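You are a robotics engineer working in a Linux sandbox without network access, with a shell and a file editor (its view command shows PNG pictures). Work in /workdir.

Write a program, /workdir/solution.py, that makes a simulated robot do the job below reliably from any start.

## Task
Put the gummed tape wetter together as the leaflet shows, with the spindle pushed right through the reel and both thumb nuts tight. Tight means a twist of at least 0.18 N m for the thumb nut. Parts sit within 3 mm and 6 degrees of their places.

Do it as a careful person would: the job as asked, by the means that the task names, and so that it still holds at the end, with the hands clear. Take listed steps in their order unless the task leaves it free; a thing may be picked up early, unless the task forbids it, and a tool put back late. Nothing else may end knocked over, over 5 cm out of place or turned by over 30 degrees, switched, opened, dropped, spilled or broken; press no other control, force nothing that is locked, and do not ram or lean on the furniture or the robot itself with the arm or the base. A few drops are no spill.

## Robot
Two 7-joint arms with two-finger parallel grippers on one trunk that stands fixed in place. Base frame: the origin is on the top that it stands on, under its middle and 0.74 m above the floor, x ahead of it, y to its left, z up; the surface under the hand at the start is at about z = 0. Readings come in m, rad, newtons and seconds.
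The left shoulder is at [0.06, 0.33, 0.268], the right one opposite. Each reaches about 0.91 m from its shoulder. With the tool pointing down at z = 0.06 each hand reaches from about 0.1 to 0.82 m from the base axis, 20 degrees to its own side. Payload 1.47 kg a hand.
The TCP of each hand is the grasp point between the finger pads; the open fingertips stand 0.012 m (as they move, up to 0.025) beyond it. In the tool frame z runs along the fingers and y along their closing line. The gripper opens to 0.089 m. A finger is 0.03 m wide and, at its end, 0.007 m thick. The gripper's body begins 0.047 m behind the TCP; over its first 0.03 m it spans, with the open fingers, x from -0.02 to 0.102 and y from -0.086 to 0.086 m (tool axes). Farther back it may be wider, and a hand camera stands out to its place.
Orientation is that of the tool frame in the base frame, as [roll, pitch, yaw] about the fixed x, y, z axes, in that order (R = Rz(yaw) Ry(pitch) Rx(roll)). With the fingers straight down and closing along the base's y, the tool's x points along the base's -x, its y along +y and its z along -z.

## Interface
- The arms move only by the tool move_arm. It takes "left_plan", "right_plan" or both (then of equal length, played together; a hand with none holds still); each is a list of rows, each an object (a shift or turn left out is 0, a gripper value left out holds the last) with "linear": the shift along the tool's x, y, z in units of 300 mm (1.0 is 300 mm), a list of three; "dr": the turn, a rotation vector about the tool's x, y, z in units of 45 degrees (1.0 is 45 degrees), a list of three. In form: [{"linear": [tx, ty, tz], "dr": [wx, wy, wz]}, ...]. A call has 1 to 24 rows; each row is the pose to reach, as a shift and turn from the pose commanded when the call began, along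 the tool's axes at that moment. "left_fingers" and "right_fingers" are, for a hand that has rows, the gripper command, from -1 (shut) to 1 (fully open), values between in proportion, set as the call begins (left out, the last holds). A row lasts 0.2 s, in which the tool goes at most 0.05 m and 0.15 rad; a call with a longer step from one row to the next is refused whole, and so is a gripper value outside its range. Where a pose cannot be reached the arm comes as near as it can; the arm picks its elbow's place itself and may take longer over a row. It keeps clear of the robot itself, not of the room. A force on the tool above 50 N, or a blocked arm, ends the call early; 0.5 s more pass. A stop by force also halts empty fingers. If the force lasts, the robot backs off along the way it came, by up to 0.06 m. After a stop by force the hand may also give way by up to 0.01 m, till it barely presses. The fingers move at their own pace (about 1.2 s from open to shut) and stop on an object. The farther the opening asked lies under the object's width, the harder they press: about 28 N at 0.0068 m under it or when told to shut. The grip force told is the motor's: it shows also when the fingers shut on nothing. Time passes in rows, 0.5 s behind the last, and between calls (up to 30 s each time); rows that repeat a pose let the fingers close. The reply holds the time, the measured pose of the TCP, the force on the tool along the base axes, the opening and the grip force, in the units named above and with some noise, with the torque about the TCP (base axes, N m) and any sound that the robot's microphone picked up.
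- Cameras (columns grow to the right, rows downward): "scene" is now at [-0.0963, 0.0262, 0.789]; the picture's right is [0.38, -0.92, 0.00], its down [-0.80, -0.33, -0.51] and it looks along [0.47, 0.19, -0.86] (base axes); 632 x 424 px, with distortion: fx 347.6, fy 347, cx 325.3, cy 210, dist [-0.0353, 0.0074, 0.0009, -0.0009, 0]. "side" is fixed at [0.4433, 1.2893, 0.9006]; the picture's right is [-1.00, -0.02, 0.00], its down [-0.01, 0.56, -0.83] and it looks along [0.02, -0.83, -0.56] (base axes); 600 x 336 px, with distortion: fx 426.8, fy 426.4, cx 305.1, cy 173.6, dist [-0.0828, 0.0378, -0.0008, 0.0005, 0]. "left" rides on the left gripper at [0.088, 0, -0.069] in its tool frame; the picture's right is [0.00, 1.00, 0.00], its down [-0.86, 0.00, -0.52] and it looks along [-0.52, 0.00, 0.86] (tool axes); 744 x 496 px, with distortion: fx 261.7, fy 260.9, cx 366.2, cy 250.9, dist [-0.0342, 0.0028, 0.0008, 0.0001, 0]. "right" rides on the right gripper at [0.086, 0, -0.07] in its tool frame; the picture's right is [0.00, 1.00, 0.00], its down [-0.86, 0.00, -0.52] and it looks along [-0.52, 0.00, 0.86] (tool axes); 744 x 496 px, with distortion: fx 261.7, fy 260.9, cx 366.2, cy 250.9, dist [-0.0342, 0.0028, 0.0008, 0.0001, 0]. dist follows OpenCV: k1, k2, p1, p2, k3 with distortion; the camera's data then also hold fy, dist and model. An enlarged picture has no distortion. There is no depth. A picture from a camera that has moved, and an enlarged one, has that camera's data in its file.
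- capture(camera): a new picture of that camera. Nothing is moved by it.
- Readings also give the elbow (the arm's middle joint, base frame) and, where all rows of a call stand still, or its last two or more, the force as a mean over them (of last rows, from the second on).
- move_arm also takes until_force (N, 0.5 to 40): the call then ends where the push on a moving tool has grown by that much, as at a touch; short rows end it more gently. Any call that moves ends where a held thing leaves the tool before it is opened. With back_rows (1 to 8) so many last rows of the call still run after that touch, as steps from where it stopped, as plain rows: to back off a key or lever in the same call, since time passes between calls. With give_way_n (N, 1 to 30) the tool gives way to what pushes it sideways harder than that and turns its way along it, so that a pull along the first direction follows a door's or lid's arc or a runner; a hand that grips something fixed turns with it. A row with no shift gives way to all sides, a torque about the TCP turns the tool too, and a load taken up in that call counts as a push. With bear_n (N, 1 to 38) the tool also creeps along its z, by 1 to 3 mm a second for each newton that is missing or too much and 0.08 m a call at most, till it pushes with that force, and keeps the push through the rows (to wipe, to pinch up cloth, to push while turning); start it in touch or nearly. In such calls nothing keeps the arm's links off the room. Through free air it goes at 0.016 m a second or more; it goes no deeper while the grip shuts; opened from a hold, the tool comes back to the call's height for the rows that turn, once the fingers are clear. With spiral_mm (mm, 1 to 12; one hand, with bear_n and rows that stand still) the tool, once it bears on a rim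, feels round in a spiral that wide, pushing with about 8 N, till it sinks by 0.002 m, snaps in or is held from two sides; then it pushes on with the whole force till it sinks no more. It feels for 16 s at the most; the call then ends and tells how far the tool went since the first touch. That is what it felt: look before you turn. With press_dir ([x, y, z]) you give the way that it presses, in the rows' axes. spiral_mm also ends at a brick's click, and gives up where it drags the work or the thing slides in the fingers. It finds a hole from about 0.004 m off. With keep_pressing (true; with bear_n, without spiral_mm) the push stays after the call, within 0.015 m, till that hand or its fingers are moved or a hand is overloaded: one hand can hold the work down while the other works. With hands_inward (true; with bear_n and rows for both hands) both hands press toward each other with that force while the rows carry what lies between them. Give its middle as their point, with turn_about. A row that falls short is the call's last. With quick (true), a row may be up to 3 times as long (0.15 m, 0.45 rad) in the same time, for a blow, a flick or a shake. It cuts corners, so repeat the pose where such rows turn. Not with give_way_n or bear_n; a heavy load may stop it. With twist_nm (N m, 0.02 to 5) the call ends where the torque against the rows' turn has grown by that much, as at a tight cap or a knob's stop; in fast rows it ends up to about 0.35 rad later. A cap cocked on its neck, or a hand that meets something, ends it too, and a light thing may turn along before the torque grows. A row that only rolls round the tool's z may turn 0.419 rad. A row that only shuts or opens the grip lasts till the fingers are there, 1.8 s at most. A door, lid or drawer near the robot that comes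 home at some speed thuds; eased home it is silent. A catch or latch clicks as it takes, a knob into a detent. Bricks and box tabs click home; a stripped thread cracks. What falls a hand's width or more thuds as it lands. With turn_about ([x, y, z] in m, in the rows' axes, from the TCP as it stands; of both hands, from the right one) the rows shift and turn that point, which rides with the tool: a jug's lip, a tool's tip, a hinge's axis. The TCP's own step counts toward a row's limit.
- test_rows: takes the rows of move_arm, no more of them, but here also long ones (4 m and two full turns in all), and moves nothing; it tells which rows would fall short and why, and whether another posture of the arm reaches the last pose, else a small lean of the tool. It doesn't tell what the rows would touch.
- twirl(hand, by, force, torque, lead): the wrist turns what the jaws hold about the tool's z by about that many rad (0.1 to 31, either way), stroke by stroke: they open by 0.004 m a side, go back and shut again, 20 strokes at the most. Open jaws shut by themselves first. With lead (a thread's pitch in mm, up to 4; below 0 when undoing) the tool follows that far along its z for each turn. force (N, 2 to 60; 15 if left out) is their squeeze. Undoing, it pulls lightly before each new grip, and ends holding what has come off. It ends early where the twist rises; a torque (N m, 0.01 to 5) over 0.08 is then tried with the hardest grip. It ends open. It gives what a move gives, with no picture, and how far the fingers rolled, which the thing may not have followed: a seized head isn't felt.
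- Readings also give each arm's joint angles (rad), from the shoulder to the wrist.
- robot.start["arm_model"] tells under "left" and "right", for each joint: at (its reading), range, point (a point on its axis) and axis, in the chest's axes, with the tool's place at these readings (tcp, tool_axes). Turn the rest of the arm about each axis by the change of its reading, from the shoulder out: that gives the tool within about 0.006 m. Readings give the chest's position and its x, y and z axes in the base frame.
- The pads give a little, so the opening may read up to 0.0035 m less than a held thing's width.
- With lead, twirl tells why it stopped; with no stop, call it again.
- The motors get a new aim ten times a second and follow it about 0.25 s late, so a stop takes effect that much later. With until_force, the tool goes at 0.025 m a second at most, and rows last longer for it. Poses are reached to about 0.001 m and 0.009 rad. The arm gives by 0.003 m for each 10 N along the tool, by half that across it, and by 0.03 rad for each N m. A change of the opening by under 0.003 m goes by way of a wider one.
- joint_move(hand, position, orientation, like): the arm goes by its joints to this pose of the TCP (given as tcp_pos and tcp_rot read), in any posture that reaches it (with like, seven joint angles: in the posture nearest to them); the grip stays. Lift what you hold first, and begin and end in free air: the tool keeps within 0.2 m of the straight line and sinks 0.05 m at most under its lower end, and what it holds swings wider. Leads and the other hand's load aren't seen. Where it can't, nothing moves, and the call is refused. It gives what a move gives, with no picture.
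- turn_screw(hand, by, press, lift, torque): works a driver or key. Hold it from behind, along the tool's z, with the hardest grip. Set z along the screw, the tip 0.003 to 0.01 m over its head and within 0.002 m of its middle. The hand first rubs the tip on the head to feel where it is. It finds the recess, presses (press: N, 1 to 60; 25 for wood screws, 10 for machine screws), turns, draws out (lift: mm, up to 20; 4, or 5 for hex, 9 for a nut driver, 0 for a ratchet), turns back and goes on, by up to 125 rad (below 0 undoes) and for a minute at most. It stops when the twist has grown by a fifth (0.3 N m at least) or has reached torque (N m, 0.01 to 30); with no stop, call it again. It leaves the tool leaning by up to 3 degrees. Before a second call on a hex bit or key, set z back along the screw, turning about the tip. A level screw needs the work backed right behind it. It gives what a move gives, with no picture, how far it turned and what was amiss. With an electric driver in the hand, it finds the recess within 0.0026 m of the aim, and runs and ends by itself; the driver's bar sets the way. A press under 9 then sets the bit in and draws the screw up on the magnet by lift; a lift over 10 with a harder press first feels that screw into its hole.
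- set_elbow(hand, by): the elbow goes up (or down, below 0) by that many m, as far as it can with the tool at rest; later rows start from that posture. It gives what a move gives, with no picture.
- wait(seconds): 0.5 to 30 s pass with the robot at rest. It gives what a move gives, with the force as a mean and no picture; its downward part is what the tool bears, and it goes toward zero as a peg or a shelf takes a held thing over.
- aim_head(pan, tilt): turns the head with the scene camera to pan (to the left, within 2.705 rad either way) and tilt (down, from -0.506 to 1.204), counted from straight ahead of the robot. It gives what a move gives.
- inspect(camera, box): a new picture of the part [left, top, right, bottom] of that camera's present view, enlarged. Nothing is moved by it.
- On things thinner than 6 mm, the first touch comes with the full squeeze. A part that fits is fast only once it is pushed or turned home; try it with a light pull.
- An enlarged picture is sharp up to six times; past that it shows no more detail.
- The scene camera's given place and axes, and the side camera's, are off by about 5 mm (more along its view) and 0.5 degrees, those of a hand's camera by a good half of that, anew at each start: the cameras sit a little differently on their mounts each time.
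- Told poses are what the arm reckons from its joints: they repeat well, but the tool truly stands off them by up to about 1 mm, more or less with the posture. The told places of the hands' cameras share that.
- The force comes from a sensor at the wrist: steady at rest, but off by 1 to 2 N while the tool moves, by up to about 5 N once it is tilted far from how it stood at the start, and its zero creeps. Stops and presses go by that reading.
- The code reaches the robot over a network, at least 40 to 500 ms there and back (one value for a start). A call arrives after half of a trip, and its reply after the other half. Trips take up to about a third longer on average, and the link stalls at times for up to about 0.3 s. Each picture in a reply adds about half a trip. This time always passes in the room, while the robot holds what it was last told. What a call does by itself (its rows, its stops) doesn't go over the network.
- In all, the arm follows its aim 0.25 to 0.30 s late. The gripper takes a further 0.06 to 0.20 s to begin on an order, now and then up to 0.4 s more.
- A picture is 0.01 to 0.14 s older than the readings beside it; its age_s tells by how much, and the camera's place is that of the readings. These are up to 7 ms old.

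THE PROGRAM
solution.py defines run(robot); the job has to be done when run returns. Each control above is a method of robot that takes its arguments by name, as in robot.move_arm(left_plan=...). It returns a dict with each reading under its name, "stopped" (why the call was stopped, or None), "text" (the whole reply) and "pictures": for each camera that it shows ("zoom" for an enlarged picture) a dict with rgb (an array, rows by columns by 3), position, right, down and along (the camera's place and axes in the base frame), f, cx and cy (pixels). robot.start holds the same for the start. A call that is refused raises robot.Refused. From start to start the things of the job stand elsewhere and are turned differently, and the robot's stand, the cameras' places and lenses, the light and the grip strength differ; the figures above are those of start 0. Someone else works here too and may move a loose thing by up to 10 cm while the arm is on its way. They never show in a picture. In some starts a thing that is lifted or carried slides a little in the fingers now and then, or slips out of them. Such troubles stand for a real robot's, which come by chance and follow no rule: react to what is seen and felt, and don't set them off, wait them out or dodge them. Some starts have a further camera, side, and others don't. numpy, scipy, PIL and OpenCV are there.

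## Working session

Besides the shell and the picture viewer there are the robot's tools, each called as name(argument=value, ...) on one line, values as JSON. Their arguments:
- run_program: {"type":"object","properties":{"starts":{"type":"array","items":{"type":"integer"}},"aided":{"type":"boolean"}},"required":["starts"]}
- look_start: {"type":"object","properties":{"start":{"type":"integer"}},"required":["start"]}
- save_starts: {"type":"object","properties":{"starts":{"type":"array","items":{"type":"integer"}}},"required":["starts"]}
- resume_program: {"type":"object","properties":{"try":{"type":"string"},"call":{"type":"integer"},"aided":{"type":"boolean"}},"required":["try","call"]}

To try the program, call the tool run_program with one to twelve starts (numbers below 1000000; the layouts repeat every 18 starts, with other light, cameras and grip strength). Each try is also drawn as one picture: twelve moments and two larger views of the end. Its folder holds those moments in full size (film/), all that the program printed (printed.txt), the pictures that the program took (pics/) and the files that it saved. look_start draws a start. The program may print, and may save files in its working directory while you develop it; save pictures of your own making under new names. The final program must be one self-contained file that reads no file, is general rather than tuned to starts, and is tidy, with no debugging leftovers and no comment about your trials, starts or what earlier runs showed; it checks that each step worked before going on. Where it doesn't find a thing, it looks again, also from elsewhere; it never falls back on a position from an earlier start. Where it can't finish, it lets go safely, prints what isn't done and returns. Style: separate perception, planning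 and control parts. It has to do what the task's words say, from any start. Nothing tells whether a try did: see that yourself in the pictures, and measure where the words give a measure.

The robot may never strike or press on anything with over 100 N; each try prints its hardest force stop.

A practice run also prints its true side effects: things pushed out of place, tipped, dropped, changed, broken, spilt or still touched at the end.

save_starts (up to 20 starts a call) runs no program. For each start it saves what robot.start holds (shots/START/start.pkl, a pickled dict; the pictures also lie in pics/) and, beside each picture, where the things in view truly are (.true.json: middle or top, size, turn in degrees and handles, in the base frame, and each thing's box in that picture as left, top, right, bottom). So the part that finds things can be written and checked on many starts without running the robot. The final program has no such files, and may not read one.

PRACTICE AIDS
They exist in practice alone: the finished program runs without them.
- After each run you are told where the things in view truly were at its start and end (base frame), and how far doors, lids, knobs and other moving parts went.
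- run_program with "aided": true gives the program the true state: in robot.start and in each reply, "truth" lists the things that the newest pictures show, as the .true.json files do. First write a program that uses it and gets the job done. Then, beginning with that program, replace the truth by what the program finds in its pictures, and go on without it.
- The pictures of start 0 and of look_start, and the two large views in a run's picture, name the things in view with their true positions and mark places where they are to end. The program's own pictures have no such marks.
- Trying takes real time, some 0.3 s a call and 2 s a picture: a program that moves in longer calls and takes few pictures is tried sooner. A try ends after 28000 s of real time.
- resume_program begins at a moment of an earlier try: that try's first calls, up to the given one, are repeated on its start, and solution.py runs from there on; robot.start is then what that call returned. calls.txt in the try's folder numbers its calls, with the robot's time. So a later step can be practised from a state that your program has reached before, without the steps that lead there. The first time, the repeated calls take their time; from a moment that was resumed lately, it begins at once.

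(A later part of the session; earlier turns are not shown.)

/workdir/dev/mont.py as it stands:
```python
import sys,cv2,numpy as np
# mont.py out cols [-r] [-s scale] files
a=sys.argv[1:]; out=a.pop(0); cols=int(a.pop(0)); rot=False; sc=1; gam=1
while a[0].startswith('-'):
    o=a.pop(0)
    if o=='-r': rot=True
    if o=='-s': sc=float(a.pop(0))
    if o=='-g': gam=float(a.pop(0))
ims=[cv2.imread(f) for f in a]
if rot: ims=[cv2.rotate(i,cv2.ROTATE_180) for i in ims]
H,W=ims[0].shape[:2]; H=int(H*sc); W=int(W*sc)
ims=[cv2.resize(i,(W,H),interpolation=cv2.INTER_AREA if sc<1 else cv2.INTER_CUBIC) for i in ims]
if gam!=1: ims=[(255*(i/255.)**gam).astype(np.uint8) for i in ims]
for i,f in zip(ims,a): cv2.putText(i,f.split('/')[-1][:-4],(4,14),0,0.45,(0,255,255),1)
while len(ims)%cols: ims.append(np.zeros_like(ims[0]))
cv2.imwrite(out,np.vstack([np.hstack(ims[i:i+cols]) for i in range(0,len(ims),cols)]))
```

```bash
cd /workdir; wc -l src/*; cat build.sh; grep -n "^class \|^def \|^    def " solution.py | sed -n 1,260p
```

```text
   191 src/0_head.py
   273 src/1_shapes.py
   236 src/2_fit.py
   237 src/3_find.py
   703 src/4_plan.py
   123 src/5_body.py
   559 src/6_job.py
  2322 total
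#!/bin/bash
# build.sh [final | VERBOSE SAVE [extra files]]
cd /workdir
cat src/*.py > solution.py
if [ "$1" != final ]; then
  echo -e "\nVERBOSE=${1:-1}\nSAVE=${2:-1}" >> solution.py; cat dev/x_dev.py "${@:3}" >> solution.py
else
  sed -i '/# DEV$/d' solution.py
fi
python -c "import ast;ast.parse(open('solution.py').read())" && wc -l solution.py
26:class Setback(Exception):
30:class Surprise(Setback):
33:    def __init__(self, message, place):
42:def pose(position=(0, 0, 0), turn=(0, 0, 0)):
50:def turned(axis, angle):
54:def shifted(place, by):
59:def apply(place, points):
63:def rotvec(place):
67:def yaw_of(place):
71:def levelled(place):
76:def unit(vectors):
80:def angle_between(a, b):
84:def apart(a, b):
88:def grid(*axes):
93:def by_chunks(function, rows, size=1500):
98:class Shape:
101:    def __init__(self):
107:    def solid(self, normals, offsets, corners):
115:    def line(self, points, closed=False):
121:    def ring(self, centre, radius, axis, sides=24):
126:    def box(self, xs, ys, zs, edges=True):
137:    def revolve(self, profile, centre=(0, 0, 0), axis=Y, sides=24):
154:    def outline(self, eye, step):
174:    def hides(self, points, eye, grow=0.0):
182:    def distance(self, points):
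186:    def hull_points(self):
189:    def resting(self, place):
207:def frame_shape():
236:def roller_shape(radius):
241:def reel_shape():
245:def spindle_shape():
249:def trough_shape():
261:def bar_shape():
268:def nut_shape():
276:def leaflet_shape():
284:def holder_shape():
289:def rack_shape():
294:def finger_reach(opening):
300:def hand_shape(opening_mm):
323:class Grip:
330:    def tool(self, pitch, depth, aside, height):
340:class Fall:
349:    def line(self):
352:    def tipped(self, less=0):
355:    def tool(self, shape, lean, side):
368:class Kind:
379:    def axis(self):
383:    def alike(self, fallen=False):
389:def roller_kind(name, radius, depths):
418:class Step:
427:    def seat(self, frame):
452:class Thing:
460:    def body(self):
463:    def corners(self):
471:def camera_pose(data):
477:def behind_balls(eye, points, balls):
485:def behind_bodies(eye, points, bodies, grow=0.8 * MM):
498:class Picture:
501:    def __init__(self, data, camera, balls, tool=None, opening=0.0):
514:    def eye(self):
517:    def project(self, points):
529:    def inside(self, pixels, border=0):
532:    def rays(self, pixels):
537:    def on_plane(self, pixels, height):
541:    def sharpness(self, points):
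546:    def blocked(self, points, others=(), grow=0.8 * MM):
550:    def level(self, index):
564:class Fit:
572:def visible_edges(shape, place, picture, others, step):
585:def seek_edges(picture, points, directions, span):
614:def fit_edges(shape, guess, pictures, slack, spans, others=(), axes=None, mount_slack=(0,) * 6):
665:def clearly_better(fit, other):
669:def fit_resting(thing, pictures, others, spans):
677:def fit_askew(thing, pictures, others, spans):
683:def fit_lying(thing, pictures, others, spans):
691:def fit_held(thing, tool, pictures):
712:def ramp(values, zero, one):
716:def blur(image, sigma):
720:def sample(image, pixels):
726:class Colours:
729:    def __init__(self, picture):
749:    def against_bench(self):
764:    def at(self, points, colour, open_view):
771:def find_bench(views):
781:    def bounds(turn):
808:class Chart:
812:    def __init__(self, views, points):
819:    def cover(self, thing):
827:    def layer(self, colour, height):
839:    def stencil(self, xs, ys, turn):
849:    def matches(self, kind, height, count):
867:def best_pictures(pictures, thing, others):
877:def search(chart, kind, known):
898:def suspects(chart, kind):
904:def ways_to_lie(kind, near):
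913:def identify(kind, near, pictures, others):
915:    def fitted(thing, method, spans):
926:    def best_of(things, method):
946:class Arm:
949:    def __init__(self, model, chest):
959:    def forward(self, postures):
974:    def tool_at(self, posture):
977:    def solve(self, targets, seeds, locked, rounds=25):
992:    def reach(self, targets, swivel=0.0):
1008:    def strain(self, postures):
1016:    def column(self):
1022:    def links(self, postures):
1038:    def balls(self, postures):
1045:    def downward(self, spots):
1051:    def roaming(self):
1059:def fixed_balls(arms, spare=0.0):
1064:def surface_points(shape, spacing):
1075:def hand_points(opening_mm):
1082:def ball_gaps(balls, others):
1089:def riding(tools, points):
1094:def lowest(tools, points):
1099:def rider_gaps(tools, points, balls):
1110:class Room:
1114:    def __init__(self, arms):
1124:    def frame(self):
1127:    def find(self, kind):
1130:    def bodies(self, skip=()):
1133:    def missing(self):
1136:    def mistrust(self, hand, tools):
1142:    def doubt(self, kind, place):
1151:    def step_at(self, thing):
1160:    def move_frame(self, place):
1167:    def set_bench(self, bench, half):
1175:    def point_gaps(self, points, skip=(), radius=0.0):
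1191:    def hand_gaps(self, tools, points, skip=()):
1195:    def arm_gaps(self, hand, postures):
1205:    def roomy(self, hand, height, gap):
1214:def other_hand(hand):
1219:class Stance:
1230:def stances(room, hand, works, readies, opening, skip=(), least_gap=2 * MM, swivels=(0,)):
1266:class Goal:
1275:def goal_of(step, frame):
1280:class Hold:
1287:def holds_of(thing, grips, pitches, asides=(0,)):
1298:def plan_picks(room, hand, thing, hold):
1304:def plan_puts(room, hand, thing, hold, goal):
1312:class Transfer:
1321:    def cost(self):
1326:def cheapest(options):
1330:def plan_transfer(room, thing, goal):
1343:def free_goals(room, thing, lie=None):
1363:def plan_set_down(room, hand, thing, hold, planned):
1375:def cheapest_picks(room, thing, holds):
1385:def plan_righting(room, thing, most=48):
1404:def plan_direct(room, thing, goal):
1409:def plan_relay(room, thing, goal):
1428:def joint_span(a, b):
1433:class Course:
1437:    def __init__(self, room, hand, ends, points, skip, balls):
1442:    def gaps(self, postures):
1450:    def advance(self, start, end, margin):
1461:    def passable(self, route, margin):
1464:    def arches(self):
1477:    def explore(self, margin):
1494:    def shortened(self, route, margin):
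1507:def plain_moves(arm, start, end):
1516:def plan_route(course, thorough):
1527:def plan_parking(room, hand, posture, busy, passed):
1542:def coverage(room, picture, cells, tool=None, balls=None):
1555:def plan_views(room, hand, picture, cells, height):
1567:def plan_close_views(room, hand, picture, spot):
1578:def best_view(views, spot, pictures, posture_of):
1580:    def cost(stance, eye):
1587:def plan_calibration(room, hand, frame):
1601:def upright_over(seat, tool):
1608:def plan_strokes(room, hand, posture, upright, nut, balls, gap=2 * MM):
1621:def plan_fitting(room, hand, thing, hold, goal):
1631:def squared_hold(found, planned, kind):
1646:class Body:
1650:    def __init__(self, robot):
1660:    def call(self, control, **arguments):
1668:    def tool(self, hand):
1672:    def posture(self, hand):
1675:    def opening(self, hand):
1678:    def twist(self, hand):
1682:    def swing(self, hand, posture, tool=None):
1690:    def glide(self, hand, *legs, **options):
1711:    def settle(self, hand, goal, across):
1723:    def fingers(self, hand, opening):
1729:    def feel_in(self, hand, direction, push):
1735:    def balls(self, hand):
1738:    def hand_picture(self, hand, data):
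1746:    def picture(self, hand):
1750:    def close_up(self, hand, points):
1759:    def head_picture(self, pan, tilt):
1770:class Load:
1780:class Pilot:
1783:    def __init__(self, body, room):
1788:    def check(self, hand, stopped=None):
1806:    def glide(self, hand, *legs, **options):
1809:    def settle(self, hand, goal, across):
1812:    def route(self, hand, posture, thorough):
1821:    def follow(self, hand, route, tool=None, halvings=2):
1834:    def park(self, hand, busy, passed):
1841:    def make_way(self, hand, stances):
1848:    def stand(self, stance):
1858:class Scout:
1861:    def __init__(self, pilot):
1864:    def others(self, thing):
1869:    def look_over(self, cells, height):
1889:    def confirm(self, thing, pictures):
1897:    def take_stock(self, pictures, cells, kinds=STOCK):
1919:    def examine(self, kind, near):
1938:    def find_strays(self, pictures, cells):
1951:    def calibrate(self, hand):
1966:    def survey(self):
1989:    def look_again(self, near=None):
2001:    def lost(self, thing, why):
2006:    def sight(self, hand, thing, spans):
2013:    def sight_frame(self, pictures, spans):
2021:    def sight_load(self, step, spans):
2034:    def sight_seat(self, hand, thing):
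2047:class Fitter:
2051:    def __init__(self, scout):
2054:    def need_room(self, work, opening, thing):
2058:    def grasp(self, thing, transfer):
2083:    def lift(self):
2099:    def let_go(self, load, away):
2106:    def set_down(self):
2119:    def line_up(self, step, turn):
2130:    def push_home(self, goal, work):
2150:    def fit(self, step):
2172:    def finish(self):
2184:    def screw_down(self, hand, nut):
2225:def is_tight(twists):
2230:class Job:
2234:    def __init__(self, robot):
2242:    def choose(self, step):
2256:    def advance(self, step):
2267:    def do(self, step):
2285:    def withdraw(self):
2295:    def run(self):
2312:def run(robot):
```

```bash
cd /workdir; sed -n 1640,2313p solution.py
```

```text
# =============================================================================================
# Control: the robot's controls, in terms of poses
# =============================================================================================

class Body:
    """The arms, the hands and the cameras."""
    FULL_OPENING = 0.0888

    def __init__(self, robot):
        self.robot = robot
        self.readings = robot.start
        chest = pose(robot.start["chest position"])
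        chest[:3, :3] = np.transpose(robot.start["chest axes"])
        self.arms = {hand: Arm(robot.start["arm_model"][hand], chest) for hand in HANDS}
        self.aims = {hand: self.tool(hand) for hand in HANDS}
        self.mounts = {hand: np.eye(4) for hand in HANDS}
        self.wide = {}

    def call(self, control, **arguments):
        """Runs a control and returns why it was stopped, if it was."""
        try:
            self.readings = getattr(self.robot, control)(**arguments)
        except self.robot.Refused as refusal:
            raise Setback(f"{control} was refused: {refusal}") from refusal
        return self.readings["stopped"]

    def tool(self, hand):
        turn = Rotation.from_euler("xyz", self.readings[f"{hand}_tcp_rot"])
        return pose(self.readings[f"{hand}_tcp_pos"], turn.as_rotvec())

    def posture(self, hand):
        return np.array(self.readings[f"{hand}_joint angles"])

    def opening(self, hand):
        return self.readings[f"{hand}_grip_width"]

    def twist(self, hand):
        """The torque with which a thing resists a turn about the tool's z."""
        return -np.array(self.readings[f"{hand}_ft_torque"]) @ self.tool(hand)[:3, 2]

    def swing(self, hand, posture, tool=None):
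        """Moves by the joints to a posture."""
        tool = self.arms[hand].tool_at(posture) if tool is None else tool
        stopped = self.call("joint_move", hand=hand, position=tool[:3, 3].tolist(), like=posture.tolist(),
                            orientation=Rotation.from_rotvec(rotvec(tool)).as_euler("xyz").tolist())
        self.aims[hand] = self.tool(hand) if stopped else tool
        return stopped

    def glide(self, hand, *legs, **options):
        """Moves in straight lines; each leg is a pose and the length of the rows that lead to it."""
        if apart(self.aims[hand], self.tool(hand)) > 6 * MM:
            self.aims[hand] = self.tool(hand)
        path = [self.aims[hand]]
        for goal, stride in legs:
            shift, turn = goal[:3, 3] - path[-1][:3, 3], rotvec(inv(path[-1]) @ goal)
            rolling = norm(shift) < 1e-6 and norm(turn[:2]) < 1e-6
            count = int(max(norm(shift) / stride, norm(turn) / (0.4 if rolling else 0.1))) + 1
            path += [shifted(path[-1], shift * share) @ pose(turn=turn * share)
                     for share in np.arange(1, count + 1) / count]
        for first in range(1, len(path), 24):
            chunk = path[first:first + 24]
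            rows = [{"linear": (row[:3, 3] / 0.3).tolist(), "dr": (rotvec(row) / (45 * DEG)).tolist()}
                    for row in inv(self.aims[hand]) @ chunk]
            stopped = self.call("move_arm", **{f"{hand}_plan": rows}, **options)
            self.aims[hand] = self.tool(hand) if stopped else chunk[-1]
            if stopped:
                return stopped
        return None

    def settle(self, hand, goal, across):
        """Goes to a pose nearby, and makes up for what the joints lag square to the given direction."""
        aim = goal
        for _ in range(3):
            stopped = self.glide(hand, (aim, 0.02))
            miss = goal[:3, 3] - self.tool(hand)[:3, 3]
            miss -= across * (miss @ across)
            if stopped or not 0.45 * MM < norm(miss) < 4 * MM:
                break
            aim = shifted(aim, 0.7 * miss)
        return stopped

    def fingers(self, hand, opening):
        """Sets the opening; with 0 the fingers shut on what lies between them."""
        if abs(opening - self.opening(hand)) > MM:
            order = float(np.clip(2 * opening / self.FULL_OPENING - 1, -1, 1))
            self.call("move_arm", **{f"{hand}_plan": [{}], f"{hand}_fingers": order})

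    def feel_in(self, hand, direction, push):
        """Bears on a rim, feels round for the way in, and pushes on along it."""
        self.call("move_arm", **{f"{hand}_plan": [{}] * 3}, bear_n=push, spiral_mm=3,
                  press_dir=(direction @ self.aims[hand][:3, :3]).tolist())
        self.aims[hand] = self.tool(hand)

    def balls(self, hand):
        return self.arms[hand].balls(self.posture(hand)[None])[0]

    def hand_picture(self, hand, data):
        """A picture of a hand's camera, with the robot as it stands and the camera's mount corrected."""
        own = self.arms[hand].links(self.posture(hand)[None])[0, :-3]
        balls = np.vstack([fixed_balls(self.arms), own, self.balls(other_hand(hand))])
        picture = Picture(data, hand, balls, self.tool(hand), self.opening(hand))
        picture.place = picture.told @ self.mounts[hand]
        return picture

    def picture(self, hand):
        self.wide[hand] = self.hand_picture(hand, self.robot.capture(camera=hand)["pictures"][hand])
        return self.wide[hand]

    def close_up(self, hand, points):
        """An enlarged picture round some points."""
        wide = self.wide[hand]
        pixels = np.clip(wide.project(apply(wide.tool @ inv(self.tool(hand)), points))[0], 0, wide.size)
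        half = np.clip(max(np.ptp(pixels, axis=0) / wide.size) * 0.65, 1 / 11, 0.5) * wide.size
        middle = np.clip((pixels.min(0) + pixels.max(0)) / 2, half, wide.size - half)
        box = np.r_[middle - half, middle + half].astype(int).tolist()
        return self.hand_picture(hand, self.robot.inspect(camera=hand, box=box)["pictures"]["zoom"])

    def head_picture(self, pan, tilt):
        self.call("aim_head", pan=pan, tilt=tilt)
        balls = np.vstack([fixed_balls(self.arms), *map(self.balls, HANDS)])
        return Picture(self.robot.capture(camera="scene")["pictures"]["scene"], "scene", balls)


# =============================================================================================
# Control: moving about, looking, handling, and the job
# =============================================================================================

@dataclass(eq=False)
class Load:
    """A part in a hand, on its way to a goal."""
    hand: str
    thing: Thing
    hold: Hold
    goal: Goal
    sure: bool = True            # whether the hold is known well enough to fit the part
    catches: int = 0             # how often it has been caught on its way in


class Pilot:
    """Takes the arms from place to place, clear of the room and of each other, and minds the load."""

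    def __init__(self, body, room):
        self.body, self.room = body, room
        self.load = None
        self.stance = None

    def check(self, hand, stopped=None):
        """Raises a setback if a move was stopped, or if the load is no longer held as it was."""
        body, load = self.body, self.load
        if load:
            name, width = load.thing.kind.name, load.hold.width
            load.thing.place = body.tool(load.hand) @ inv(load.hold.tool)
            if abs(body.opening(load.hand) - width) > 2.5 * MM or "left the tool" in (stopped or ""):
                body.call("wait", seconds=2)
                load.hold.width, load.sure = body.opening(load.hand), False
                if load.hold.width > 3 * MM:
                    raise Setback(f"the {name} has shifted in the fingers")
                self.load = None
                self.room.things.remove(load.thing)
                body.fingers(load.hand, width + PUT_PLAY)
                raise Surprise(f"the {name} has slipped out of the fingers", load.thing.place)
        if stopped:
            raise Surprise(stopped, body.tool(hand))

    def glide(self, hand, *legs, **options):
        self.check(hand, self.body.glide(hand, *legs, **options))

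    def settle(self, hand, goal, across):
        self.check(hand, self.body.settle(hand, goal, across))

    def route(self, hand, posture, thorough):
        """Waypoints from where an arm is to a posture, with room for what it holds, or None."""
        body, points, skip = self.body, hand_points(round(self.body.opening(hand) / MM)), []
        if self.load and self.load.hand == hand:
            skip = [self.load.thing]
            points = np.vstack([points, apply(inv(self.load.hold.tool), skip[0].kind.shape.hull_points())])
        ends = np.array([body.posture(hand), posture])
        return plan_route(Course(self.room, hand, ends, points, skip, body.balls(other_hand(hand))), thorough)

    def follow(self, hand, route, tool=None, halvings=2):
        """Goes through the waypoints. A move that the robot refuses is tried in halves."""
        for waypoint in route:
            end = tool if waypoint is route[-1] else None
            try:
                stopped = self.body.swing(hand, waypoint, end)
            except Setback:
                if not halvings:
                    raise
                self.follow(hand, [(self.body.posture(hand) + waypoint) / 2, waypoint], end, halvings - 1)
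            else:
                self.check(hand, stopped)

    def park(self, hand, busy, passed):
        """Moves an arm away from some balls, if it is near them."""
        postures = plan_parking(self.room, hand, self.body.posture(hand), busy, passed)
        for thorough, posture in [*product([False], postures[:8]), *product([True], postures[::4])]:
            if route := self.route(hand, posture, thorough):
                return self.follow(hand, route)

    def make_way(self, hand, stances):
        """Parks the other arm if it is near the way of this one through the stances."""
        postures = np.array([self.body.posture(hand), *(p for s in stances for p in (s.posture, s.work_posture))])
        path = np.vstack([np.linspace(a, b, int(joint_span(a, b) / 0.15) + 2) for a, b in zip(postures, postures[1:])])
        arm = self.body.arms[hand]
        self.park(other_hand(hand), np.vstack(arm.balls(postures[1:])), np.vstack(arm.balls(path)))

    def stand(self, stance):
        """Takes an arm to the ready pose of a stance."""
        self.stance = stance
        self.make_way(stance.hand, [stance])
        route = self.route(stance.hand, stance.posture, True)
        if not route:
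            raise Setback(f"there is no clear route for the {stance.hand} arm")
        self.follow(stance.hand, route, stance.ready)


class Scout:
    """Finds out where things are, and keeps the room up to date."""

    def __init__(self, pilot):
        self.pilot, self.body, self.room = pilot, pilot.body, pilot.room

    def others(self, thing):
        """The bodies near enough to a thing to hide a part of it."""
        return [other.body for other in self.room.things
                if other is not thing and apart(other.place, thing.place) < 0.45]

    def look_over(self, cells, height):
        """Takes pictures with the hands' cameras till each of the cells has been seen well twice."""
        pictures = [self.body.picture(hand) for hand in HANDS]
        views = [view for picture in pictures for view in plan_views(self.room, picture.camera, picture, cells, height)]
        wanted = 2 - sum(coverage(self.room, picture, cells) for picture in pictures)

        def gain(view):
            stance, shown = view
            novelty = min(1, min(apart(stance.work, picture.tool) for picture in pictures) / 0.15)
            effort = 0.04 * stance.cost + 0.3 * joint_span(stance.posture, self.body.posture(stance.hand))
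            return novelty * shown @ np.maximum(wanted, 0) ** 1.5 / (0.85 + effort)

        while views and gain(max(views, key=gain)) > min(14, len(cells) / 12):
            stance, _ = views.pop(np.argmax([gain(view) for view in views]))
            with suppress(Setback):
                self.pilot.stand(stance)
                pictures.append(self.body.picture(stance.hand))
                wanted -= coverage(self.room, pictures[-1], cells)
        return pictures

    def confirm(self, thing, pictures):
        """Where the pictures show a known thing: None if they show that it has gone."""
        others = self.others(thing)
        pictures = [p for p in best_pictures(pictures, thing, others) if p.sharpness(thing.place[:3, 3]) > 0.08]
        fit = fit_lying(thing, pictures, others, WIDE_SPANS)
        place = fit.place if thing.kind.grips else levelled(fit.place)
        return thing.place if fit.length < 0.04 else place if fit.support > 0.5 else None

    def take_stock(self, pictures, cells, kinds=STOCK):
        """Checks the things known among the cells against the pictures, and searches for those that are missing."""
        room, chart = self.room, Chart([Colours(picture) for picture in pictures], cells)
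        held = self.pilot.load and self.pilot.load.thing
        for thing in [thing for thing in room.things if not thing.step and thing is not held]:
            if norm(cells[:, :2] - thing.place[:2, 3], axis=1).min() < 0.1:
                place = self.confirm(thing, pictures)
                if thing.kind is FRAME:
                    found = search(chart, FRAME, []) if place is None else Thing(FRAME, place)
                    room.move_frame((found or thing).place)
                elif place is None:
                    room.things.remove(thing)
                else:
                    thing.place = place
        for thing in room.things:
            chart.cover(thing)
        for kind in kinds:
            while len(room.find(kind)) < STOCK[kind] and (found := search(chart, kind, room.things)):
                room.things.append(found)
                chart.cover(found)
        return chart

    def examine(self, kind, near):
        """Takes close pictures of a place from two sides, and notes the part that lies there, if one does."""
        room, spot, pictures = self.room, near[:3, 3], []
        ball = spot + grid(*[(-0.6, 0.6)] * 3) * np.ptp(kind.shape.hull_points(), axis=0).max()
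        views = [view for hand in HANDS for view in plan_close_views(room, hand, self.body.wide[hand], spot)]
        for _ in range(5):
            if views and len(pictures) < 2:
                stance, _ = views.pop(best_view(views, spot, pictures, self.body.posture))
                with suppress(Setback):
                    self.pilot.stand(stance)
                    pictures.append(self.body.close_up(stance.hand, ball))
        thing = identify(kind, near, pictures, room.bodies())
        if thing:
            thing.step = room.step_at(thing)
            room.things.append(thing)
        else:
            room.ghosts.append(Thing(kind, near))
        return thing

    def find_strays(self, pictures, cells):
        """Searches for the missing parts, which may have fallen anywhere and anyhow."""
        room = self.room
        chart = self.take_stock(pictures, cells, [kind for kind in STOCK if not kind.grips])
< truncated lines 303-369 >
...= fit_lying(thing, [self.body.close_up(hand, thing.corners())], self.others(thing), spans)
        if fit.support < 0.55 or apply(fit.place, thing.kind.shape.hull_points())[:, 2].min() < -6 * MM:
            raise self.lost(thing, "is not where it was")
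        thing.place = fit.place

    def sight_frame(self, pictures, spans):
        """Notes where exactly the pictures show the frame."""
        frame, slack = self.room.frame, (0.005, 0.005, 0.001, 0.003, 0.003, 0.02)
        fit = fit_edges(FRAME.shape, frame.place, pictures, slack, spans, self.others(frame))
        if fit.support < 0.55:
            raise Surprise("the frame is not where it was", frame.place)
        self.room.move_frame(fit.place)

    def sight_load(self, step, spans):
        """Looks at the held part and at the frame, and notes where exactly they are."""
        body, load = self.body, self.pilot.load
        thing, tool = load.thing, body.tool(load.hand)
        seat = Thing(thing.kind, step.seat(self.room.frame.place))
        pictures = [body.picture(load.hand), body.close_up(load.hand, np.vstack([thing.corners(), seat.corners()]))]
        fit = fit_held(thing, tool, pictures[1:])
        if fit.support < 0.5:
            load.sure = False
            raise Setback(f"the {thing.kind.name} is not in the fingers as it was")
        thing.place, load.hold.tool = fit.place, inv(fit.place) @ tool
        self.sight_frame(pictures, spans)

    def sight_seat(self, hand, thing):
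        """Looks at a part that was let go in the frame, and tells whether it sits in its place."""
        pictures = [self.body.picture(hand), self.body.close_up(hand, thing.corners())]
        self.sight_frame(pictures, FINE_SPANS)
        fit = fit_lying(thing, pictures[1:], self.others(thing), FINE_SPANS)
        if fit.support < 0.45:
            raise self.lost(thing, "is not where it was let go")
        seat = thing.step.seat(self.room.frame.place)
        thing.place = fit.place
        axis = 2 if thing.kind is NUT else 1
        return apart(seat, fit.place) < 2.8 * MM and abs(seat[:3, axis] @ fit.place[:3, axis]) > np.cos(5 * DEG)


class Fitter:
    """Picks parts up, sets them down, fits them, and screws the nuts tight."""
    SNUG = 0.15    # N m, at which a quick stroke ends

    def __init__(self, scout):
        self.scout, self.pilot, self.body, self.room = scout, scout.pilot, scout.body, scout.room

    def need_room(self, work, opening, thing):
        if self.room.hand_gaps(work[None], hand_points(round(opening / MM)), [thing])[0] < 0:
            raise Setback(f"there is no room for the hand at the {thing.kind.name}")

    def grasp(self, thing, transfer):
        """Goes to a part, lines the hand up with it by sight, and shuts the fingers on it."""
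        body, pilot, hold, stance, hand = self.body, self.pilot, transfer.hold, transfer.pick, transfer.pick.hand
        grip, opening = inv(thing.place) @ stance.work, hold.width + PICK_PLAY
        if opening < body.opening(hand):
            body.fingers(hand, opening)
        pilot.stand(stance)
        body.fingers(hand, opening)
        try:
            self.scout.sight(hand, thing, WIDE_SPANS)
            self.need_room(thing.place @ grip, opening, thing)
            pilot.settle(hand, thing.place @ grip @ pose(-0.035 * Z), stance.work[:3, 2])
            self.scout.sight(hand, thing, FINE_SPANS)
            work = thing.place @ grip
            pilot.glide(hand, (work @ pose(-0.025 * Z), 0.005), (work, 0.004), until_force=8)
            body.fingers(hand, 0)
            if not -3.5 * MM < body.opening(hand) - hold.width < 2 * MM:
                raise Surprise(f"the fingers did not close on the {thing.kind.name}", thing.place)
        except Setback:
            body.fingers(hand, opening)
            body.glide(hand, (body.tool(hand) @ pose(-0.06 * Z), 0.015))
            raise
        held = squared_hold(inv(thing.place) @ body.tool(hand), hold.tool, thing.kind)
        pilot.load = Load(hand, thing, Hold(held, body.opening(hand)), transfer.goal)

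    def lift(self):
        """Lifts the load, or draws it out of the frame. Tells whether it has come, as a nut on its thread won't."""
        load = self.pilot.load
        hand, thing, tool = load.hand, load.thing, self.body.tool(load.hand)
        if thing.step:
            goal = goal_of(thing.step, self.room.frame.place)
            if self.body.glide(hand, (shifted(tool, goal.way_out * (goal.travel + CLEAR)), 0.003), until_force=10):
                self.pilot.check(hand)
                return False
            thing.step = None
            self.pilot.check(hand)
        else:
            lifted = shifted(tool, 0.012 * Z)
            self.pilot.glide(hand, (lifted, 0.006), (lifted @ pose(-0.08 * Z), 0.025))
        return True

    def let_go(self, load, away):
        """Opens the hand and draws it back along the fingers, then by the given shift from where it was."""
        self.pilot.load = None
        self.body.fingers(load.hand, load.hold.width + PUT_PLAY)
        tool = self.body.tool(load.hand)
        self.pilot.glide(load.hand, (tool @ pose(-0.016 * Z), 0.006), (shifted(tool, away), 0.03))

    def set_down(self):
        """Lowers the load onto the bench till it is felt to stand, and lets go."""
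        load = self.pilot.load
        stance = plan_set_down(self.room, load.hand, load.thing, load.hold, load.goal)
        if not stance:
            raise Setback(f"there is no place for the {load.thing.kind.name}")
        self.pilot.stand(stance)
        stopped = self.body.glide(load.hand, (shifted(stance.work, -0.022 * Z), 0.003), until_force=4)
        self.pilot.check(load.hand)
        self.let_go(load, 0.07 * Z - 0.025 * stance.work[:3, 2])
        if load.thing.fall or not (stopped and load.sure):
            raise self.scout.lost(load.thing, "has to be found again")

    def line_up(self, step, turn):
        """Brings the load close before its seat, by sight. Returns the tool's pose for when it is home."""
        load = self.pilot.load
        for spans in (WIDE_SPANS, FINE_SPANS):
            self.scout.sight_load(step, spans)
            goal = goal_of(step, self.room.frame.place)
            work = goal.place @ turn @ load.hold.tool
            self.need_room(work, load.hold.width + PUT_PLAY, load.thing)
            self.pilot.settle(load.hand, shifted(work, goal.way_out * (goal.travel + 0.007)), goal.way_out)
        return work

    def push_home(self, goal, work):
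        """Pushes the load in till it is stopped, and feels for the way on if that is short of its seat."""
        body, load, push, leeway = self.body, self.pilot.load, goal.step.push, goal.step.leeway * MM
        hand, start = load.hand, body.aims[load.hand]

        def short(tool):
            return (tool - work)[:3, 3] @ goal.way_out

        legs = ((goal.travel - 0.005, 0.002), (min(0.005, goal.travel - 0.005), 0.005), (-0.005, 0.0015))
        body.glide(hand, *[(shifted(start, goal.way_out * (depth - short(start))), stride) for depth, stride in legs],
                   until_force=push)
        self.pilot.check(hand)
        if short(body.tool(hand)) > leeway and load.thing.kind is not NUT:
            body.feel_in(hand, -goal.way_out, push)
            self.pilot.check(hand)
        if short(body.tool(hand)) > leeway:
            load.catches += 1
            load.sure = load.catches < 2
            raise Setback(f"the {load.thing.kind.name} is caught {short(body.tool(hand)) / MM:.0f} mm before its seat")

    def fit(self, step):
        """Puts the load into its seat, and tells whether it is seen to sit there."""
        body, pilot, load = self.body, self.pilot, self.pilot.load
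        hand, thing = load.hand, load.thing
        goal = goal_of(step, self.room.frame.place)
        stance = plan_fitting(self.room, hand, thing, load.hold, goal)
        if not stance:
            load.sure = False
            raise Setback(f"the {thing.kind.name} cannot be fitted as it is held")
        turn = thing.kind.alike()[stance.index]
        pilot.stand(stance)
        try:
            work = self.line_up(step, turn)
            goal = goal_of(step, self.room.frame.place)
            self.push_home(goal, work)
        except Setback:
            depth = (body.tool(hand) - stance.ready)[:3, 3] @ goal.way_out
            body.glide(hand, (shifted(body.tool(hand), -depth * goal.way_out), 0.008))
            raise
        thing.place, thing.step = goal.place @ turn, step
        return self.finish()

    def finish(self):
        """Leaves the load in the frame, a nut screwed tight, and tells whether it is seen to sit in its place."""
        load, self.pilot.load = self.pilot.load, None
        goal = goal_of(load.thing.step, self.room.frame.place)
        try:
            if load.thing.kind is NUT:
                load.thing.place = goal.place
                self.screw_down(load.hand, load.thing)
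        finally:
            self.let_go(load, goal.way_out * (goal.travel + CLEAR))
        return self.scout.sight_seat(load.hand, load.thing)

    def screw_down(self, hand, nut):
        """Turns a nut that the fingers hold on its stud, stroke by stroke, till it is tight."""
        body, width = self.body, NUT.grips[0].width * MM
        upright = upright_over(nut.place, body.tool(hand))
        first, last = plan_strokes(self.room, hand, body.posture(hand), upright, nut, body.balls(other_hand(hand)))

        def turned_to(angle, tool=upright):
            return upright @ turned(Z, angle) @ inv(upright) @ tool, 0.01

        def angle_now():
            return rotvec(inv(upright) @ body.tool(hand))[2]

        first_turn = [turned_to(angle, body.aims[hand]) for angle in np.linspace(0, last, 7)[1:]]
        body.glide(hand, *first_turn, twist_nm=self.SNUG)
        turned_by, snug, twists = 0.0, False, []
        if last - first < 0.35:
            raise Setback("there is no room to turn the thumb nut from this side")
        for _ in range(100):
            body.fingers(hand, width + PUT_PLAY)
            self.pilot.glide(hand, turned_to(angle_now()), turned_to(first))
            zero = body.twist(hand)
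            body.fingers(hand, 0)
            if abs(body.opening(hand) - width) > 3 * MM:
                raise self.scout.lost(nut, "is not on its stud")
            if snug:
                for count, angle in enumerate(np.arange(first + 0.13, last, 0.13)):
                    self.pilot.glide(hand, turned_to(angle))
                    twists.append(body.twist(hand) - zero)
                    if is_tight(twists):
                        return
                    if count > 3 and max(twists[-4:]) < 0.12:
                        snug, twists = False, []
                        break
            else:
                snug = bool(body.glide(hand, turned_to(last), twist_nm=self.SNUG))
            turned_by += angle_now() - first
            if turned_by > 60:
                break
        raise Setback("the thumb nut does not come tight")


def is_tight(twists):
    """Whether the twist has been well over 0.18 N m time and again; it dips where the pads slip over the knurls."""
    return any(np.sum(np.array(twists) > least) >= count for count, least in ((2, 0.27), (4, 0.23), (7, 0.2)))


class Job:
    """Goes through the leaflet's steps, and tries each again after a setback."""
    TRIES, SEARCHES = 14, 3    # for each step; for parts that are nowhere to be seen or cannot be taken

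    def __init__(self, robot):
        self.body = Body(robot)
        self.room = Room(self.body.arms)
        self.pilot = Pilot(self.body, self.room)
        self.scout = Scout(self.pilot)
        self.fitter = Fitter(self.scout)
        self.done, self.searches = [], 0

    def choose(self, step):
        """The part to take for a step, and the transfer that brings it to its seat or nearer to it."""
        room, goal = self.room, goal_of(step, self.room.frame.place)
        in_the_seat = [thing for thing in room.things if thing.step is step]
        things = in_the_seat or [thing for thing in room.find(step.kind) if not thing.step]
        for plan in (plan_direct, plan_relay):
            options = [(thing, transfer) for thing in things if (transfer := plan(room, thing, goal))]
            if options:
                return min(options, key=lambda option: option[1].cost)
        self.searches += 1
        if things:
            raise self.scout.lost(things[0], "cannot be taken where it seems to be")
        raise Surprise(f"the {step.kind.name} was not found", goal.place)

    def advance(self, step):
        """Takes the next action toward a step, and tells whether the step is done with it."""
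        if not self.pilot.load:
            thing, transfer = self.choose(step)
            self.pilot.make_way(transfer.pick.hand, [transfer.pick, transfer.put])
            self.fitter.grasp(thing, transfer)
            if not self.fitter.lift():
                return self.fitter.finish()
        load = self.pilot.load
        return self.fitter.fit(step) if load.sure and load.goal.step else self.fitter.set_down()

    def do(self, step):
        """Works at a step till it is done or the tries are used up, and tells which."""
        self.room.shunned, self.searches = [], 0
        for attempt in range(1, self.TRIES + 1):
            try:
                if self.advance(step):
                    return True
            except Setback as setback:
                print(f"Setback: {setback}.")
                if self.searches > self.SEARCHES:
                    break
                self.room.shunned.append(self.pilot.stance)
                if isinstance(setback, Surprise):
                    self.scout.look_again(setback.place)
                elif attempt % 4 == 0:
                    self.scout.look_again(self.pilot.stance.work)
        return False

    def withdraw(self):
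        """Sets down whatever is still held, and takes both hands clear of the work."""
        for _ in range(3):
            with suppress(Setback):
                if self.pilot.load:
                    self.fitter.set_down()
        for hand, frame in product(HANDS, self.room.find(FRAME)):
            with suppress(Setback):
                self.pilot.park(hand, *np.array([[(*frame.place[:3, 3], radius)] for radius in (0.1, 0.2)]))

    def run(self):
        try:
            self.scout.survey()
            for step in STEPS:
                if not self.do(step):
                    break
                self.done.append(step)
        except Exception as trouble:    # whatever it is, the hands still let go and go clear
            print(f"Stopped: {trouble}.")
        self.withdraw()
        left = [step.kind.name for step in STEPS[len(self.done):]]
        if left:
            print(f"Not done: {', '.join(left)}.")
        else:
            print("The tape wetter is together, and both thumb nuts are tight.")


def run(robot):
    Job(robot).run()
```

```bash
cd /workdir; P=runs/035_start94/pics; python dev/mont.py tmp/m94.png 4 $P/419_right.png $P/420_zoom.png $P/424_zoom.png $P/426_zoom.png $P/434_left.png $P/435_right.png $P/439_right.png $P/441_right.png $P/443_zoom.png $P/447_zoom.png $P/451_zoom.png $P/453_zoom.png $P/468_left.png $P/469_right.png $P/472_right.png $P/474_right.png; P=runs/035_start97/pics; python dev/mont.py tmp/m97.png 2 $P/641_left.png $P/642_zoom.png $P/549_right.png runs/035_start97/film/11_1164s.png
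```

```text
(no output)
```

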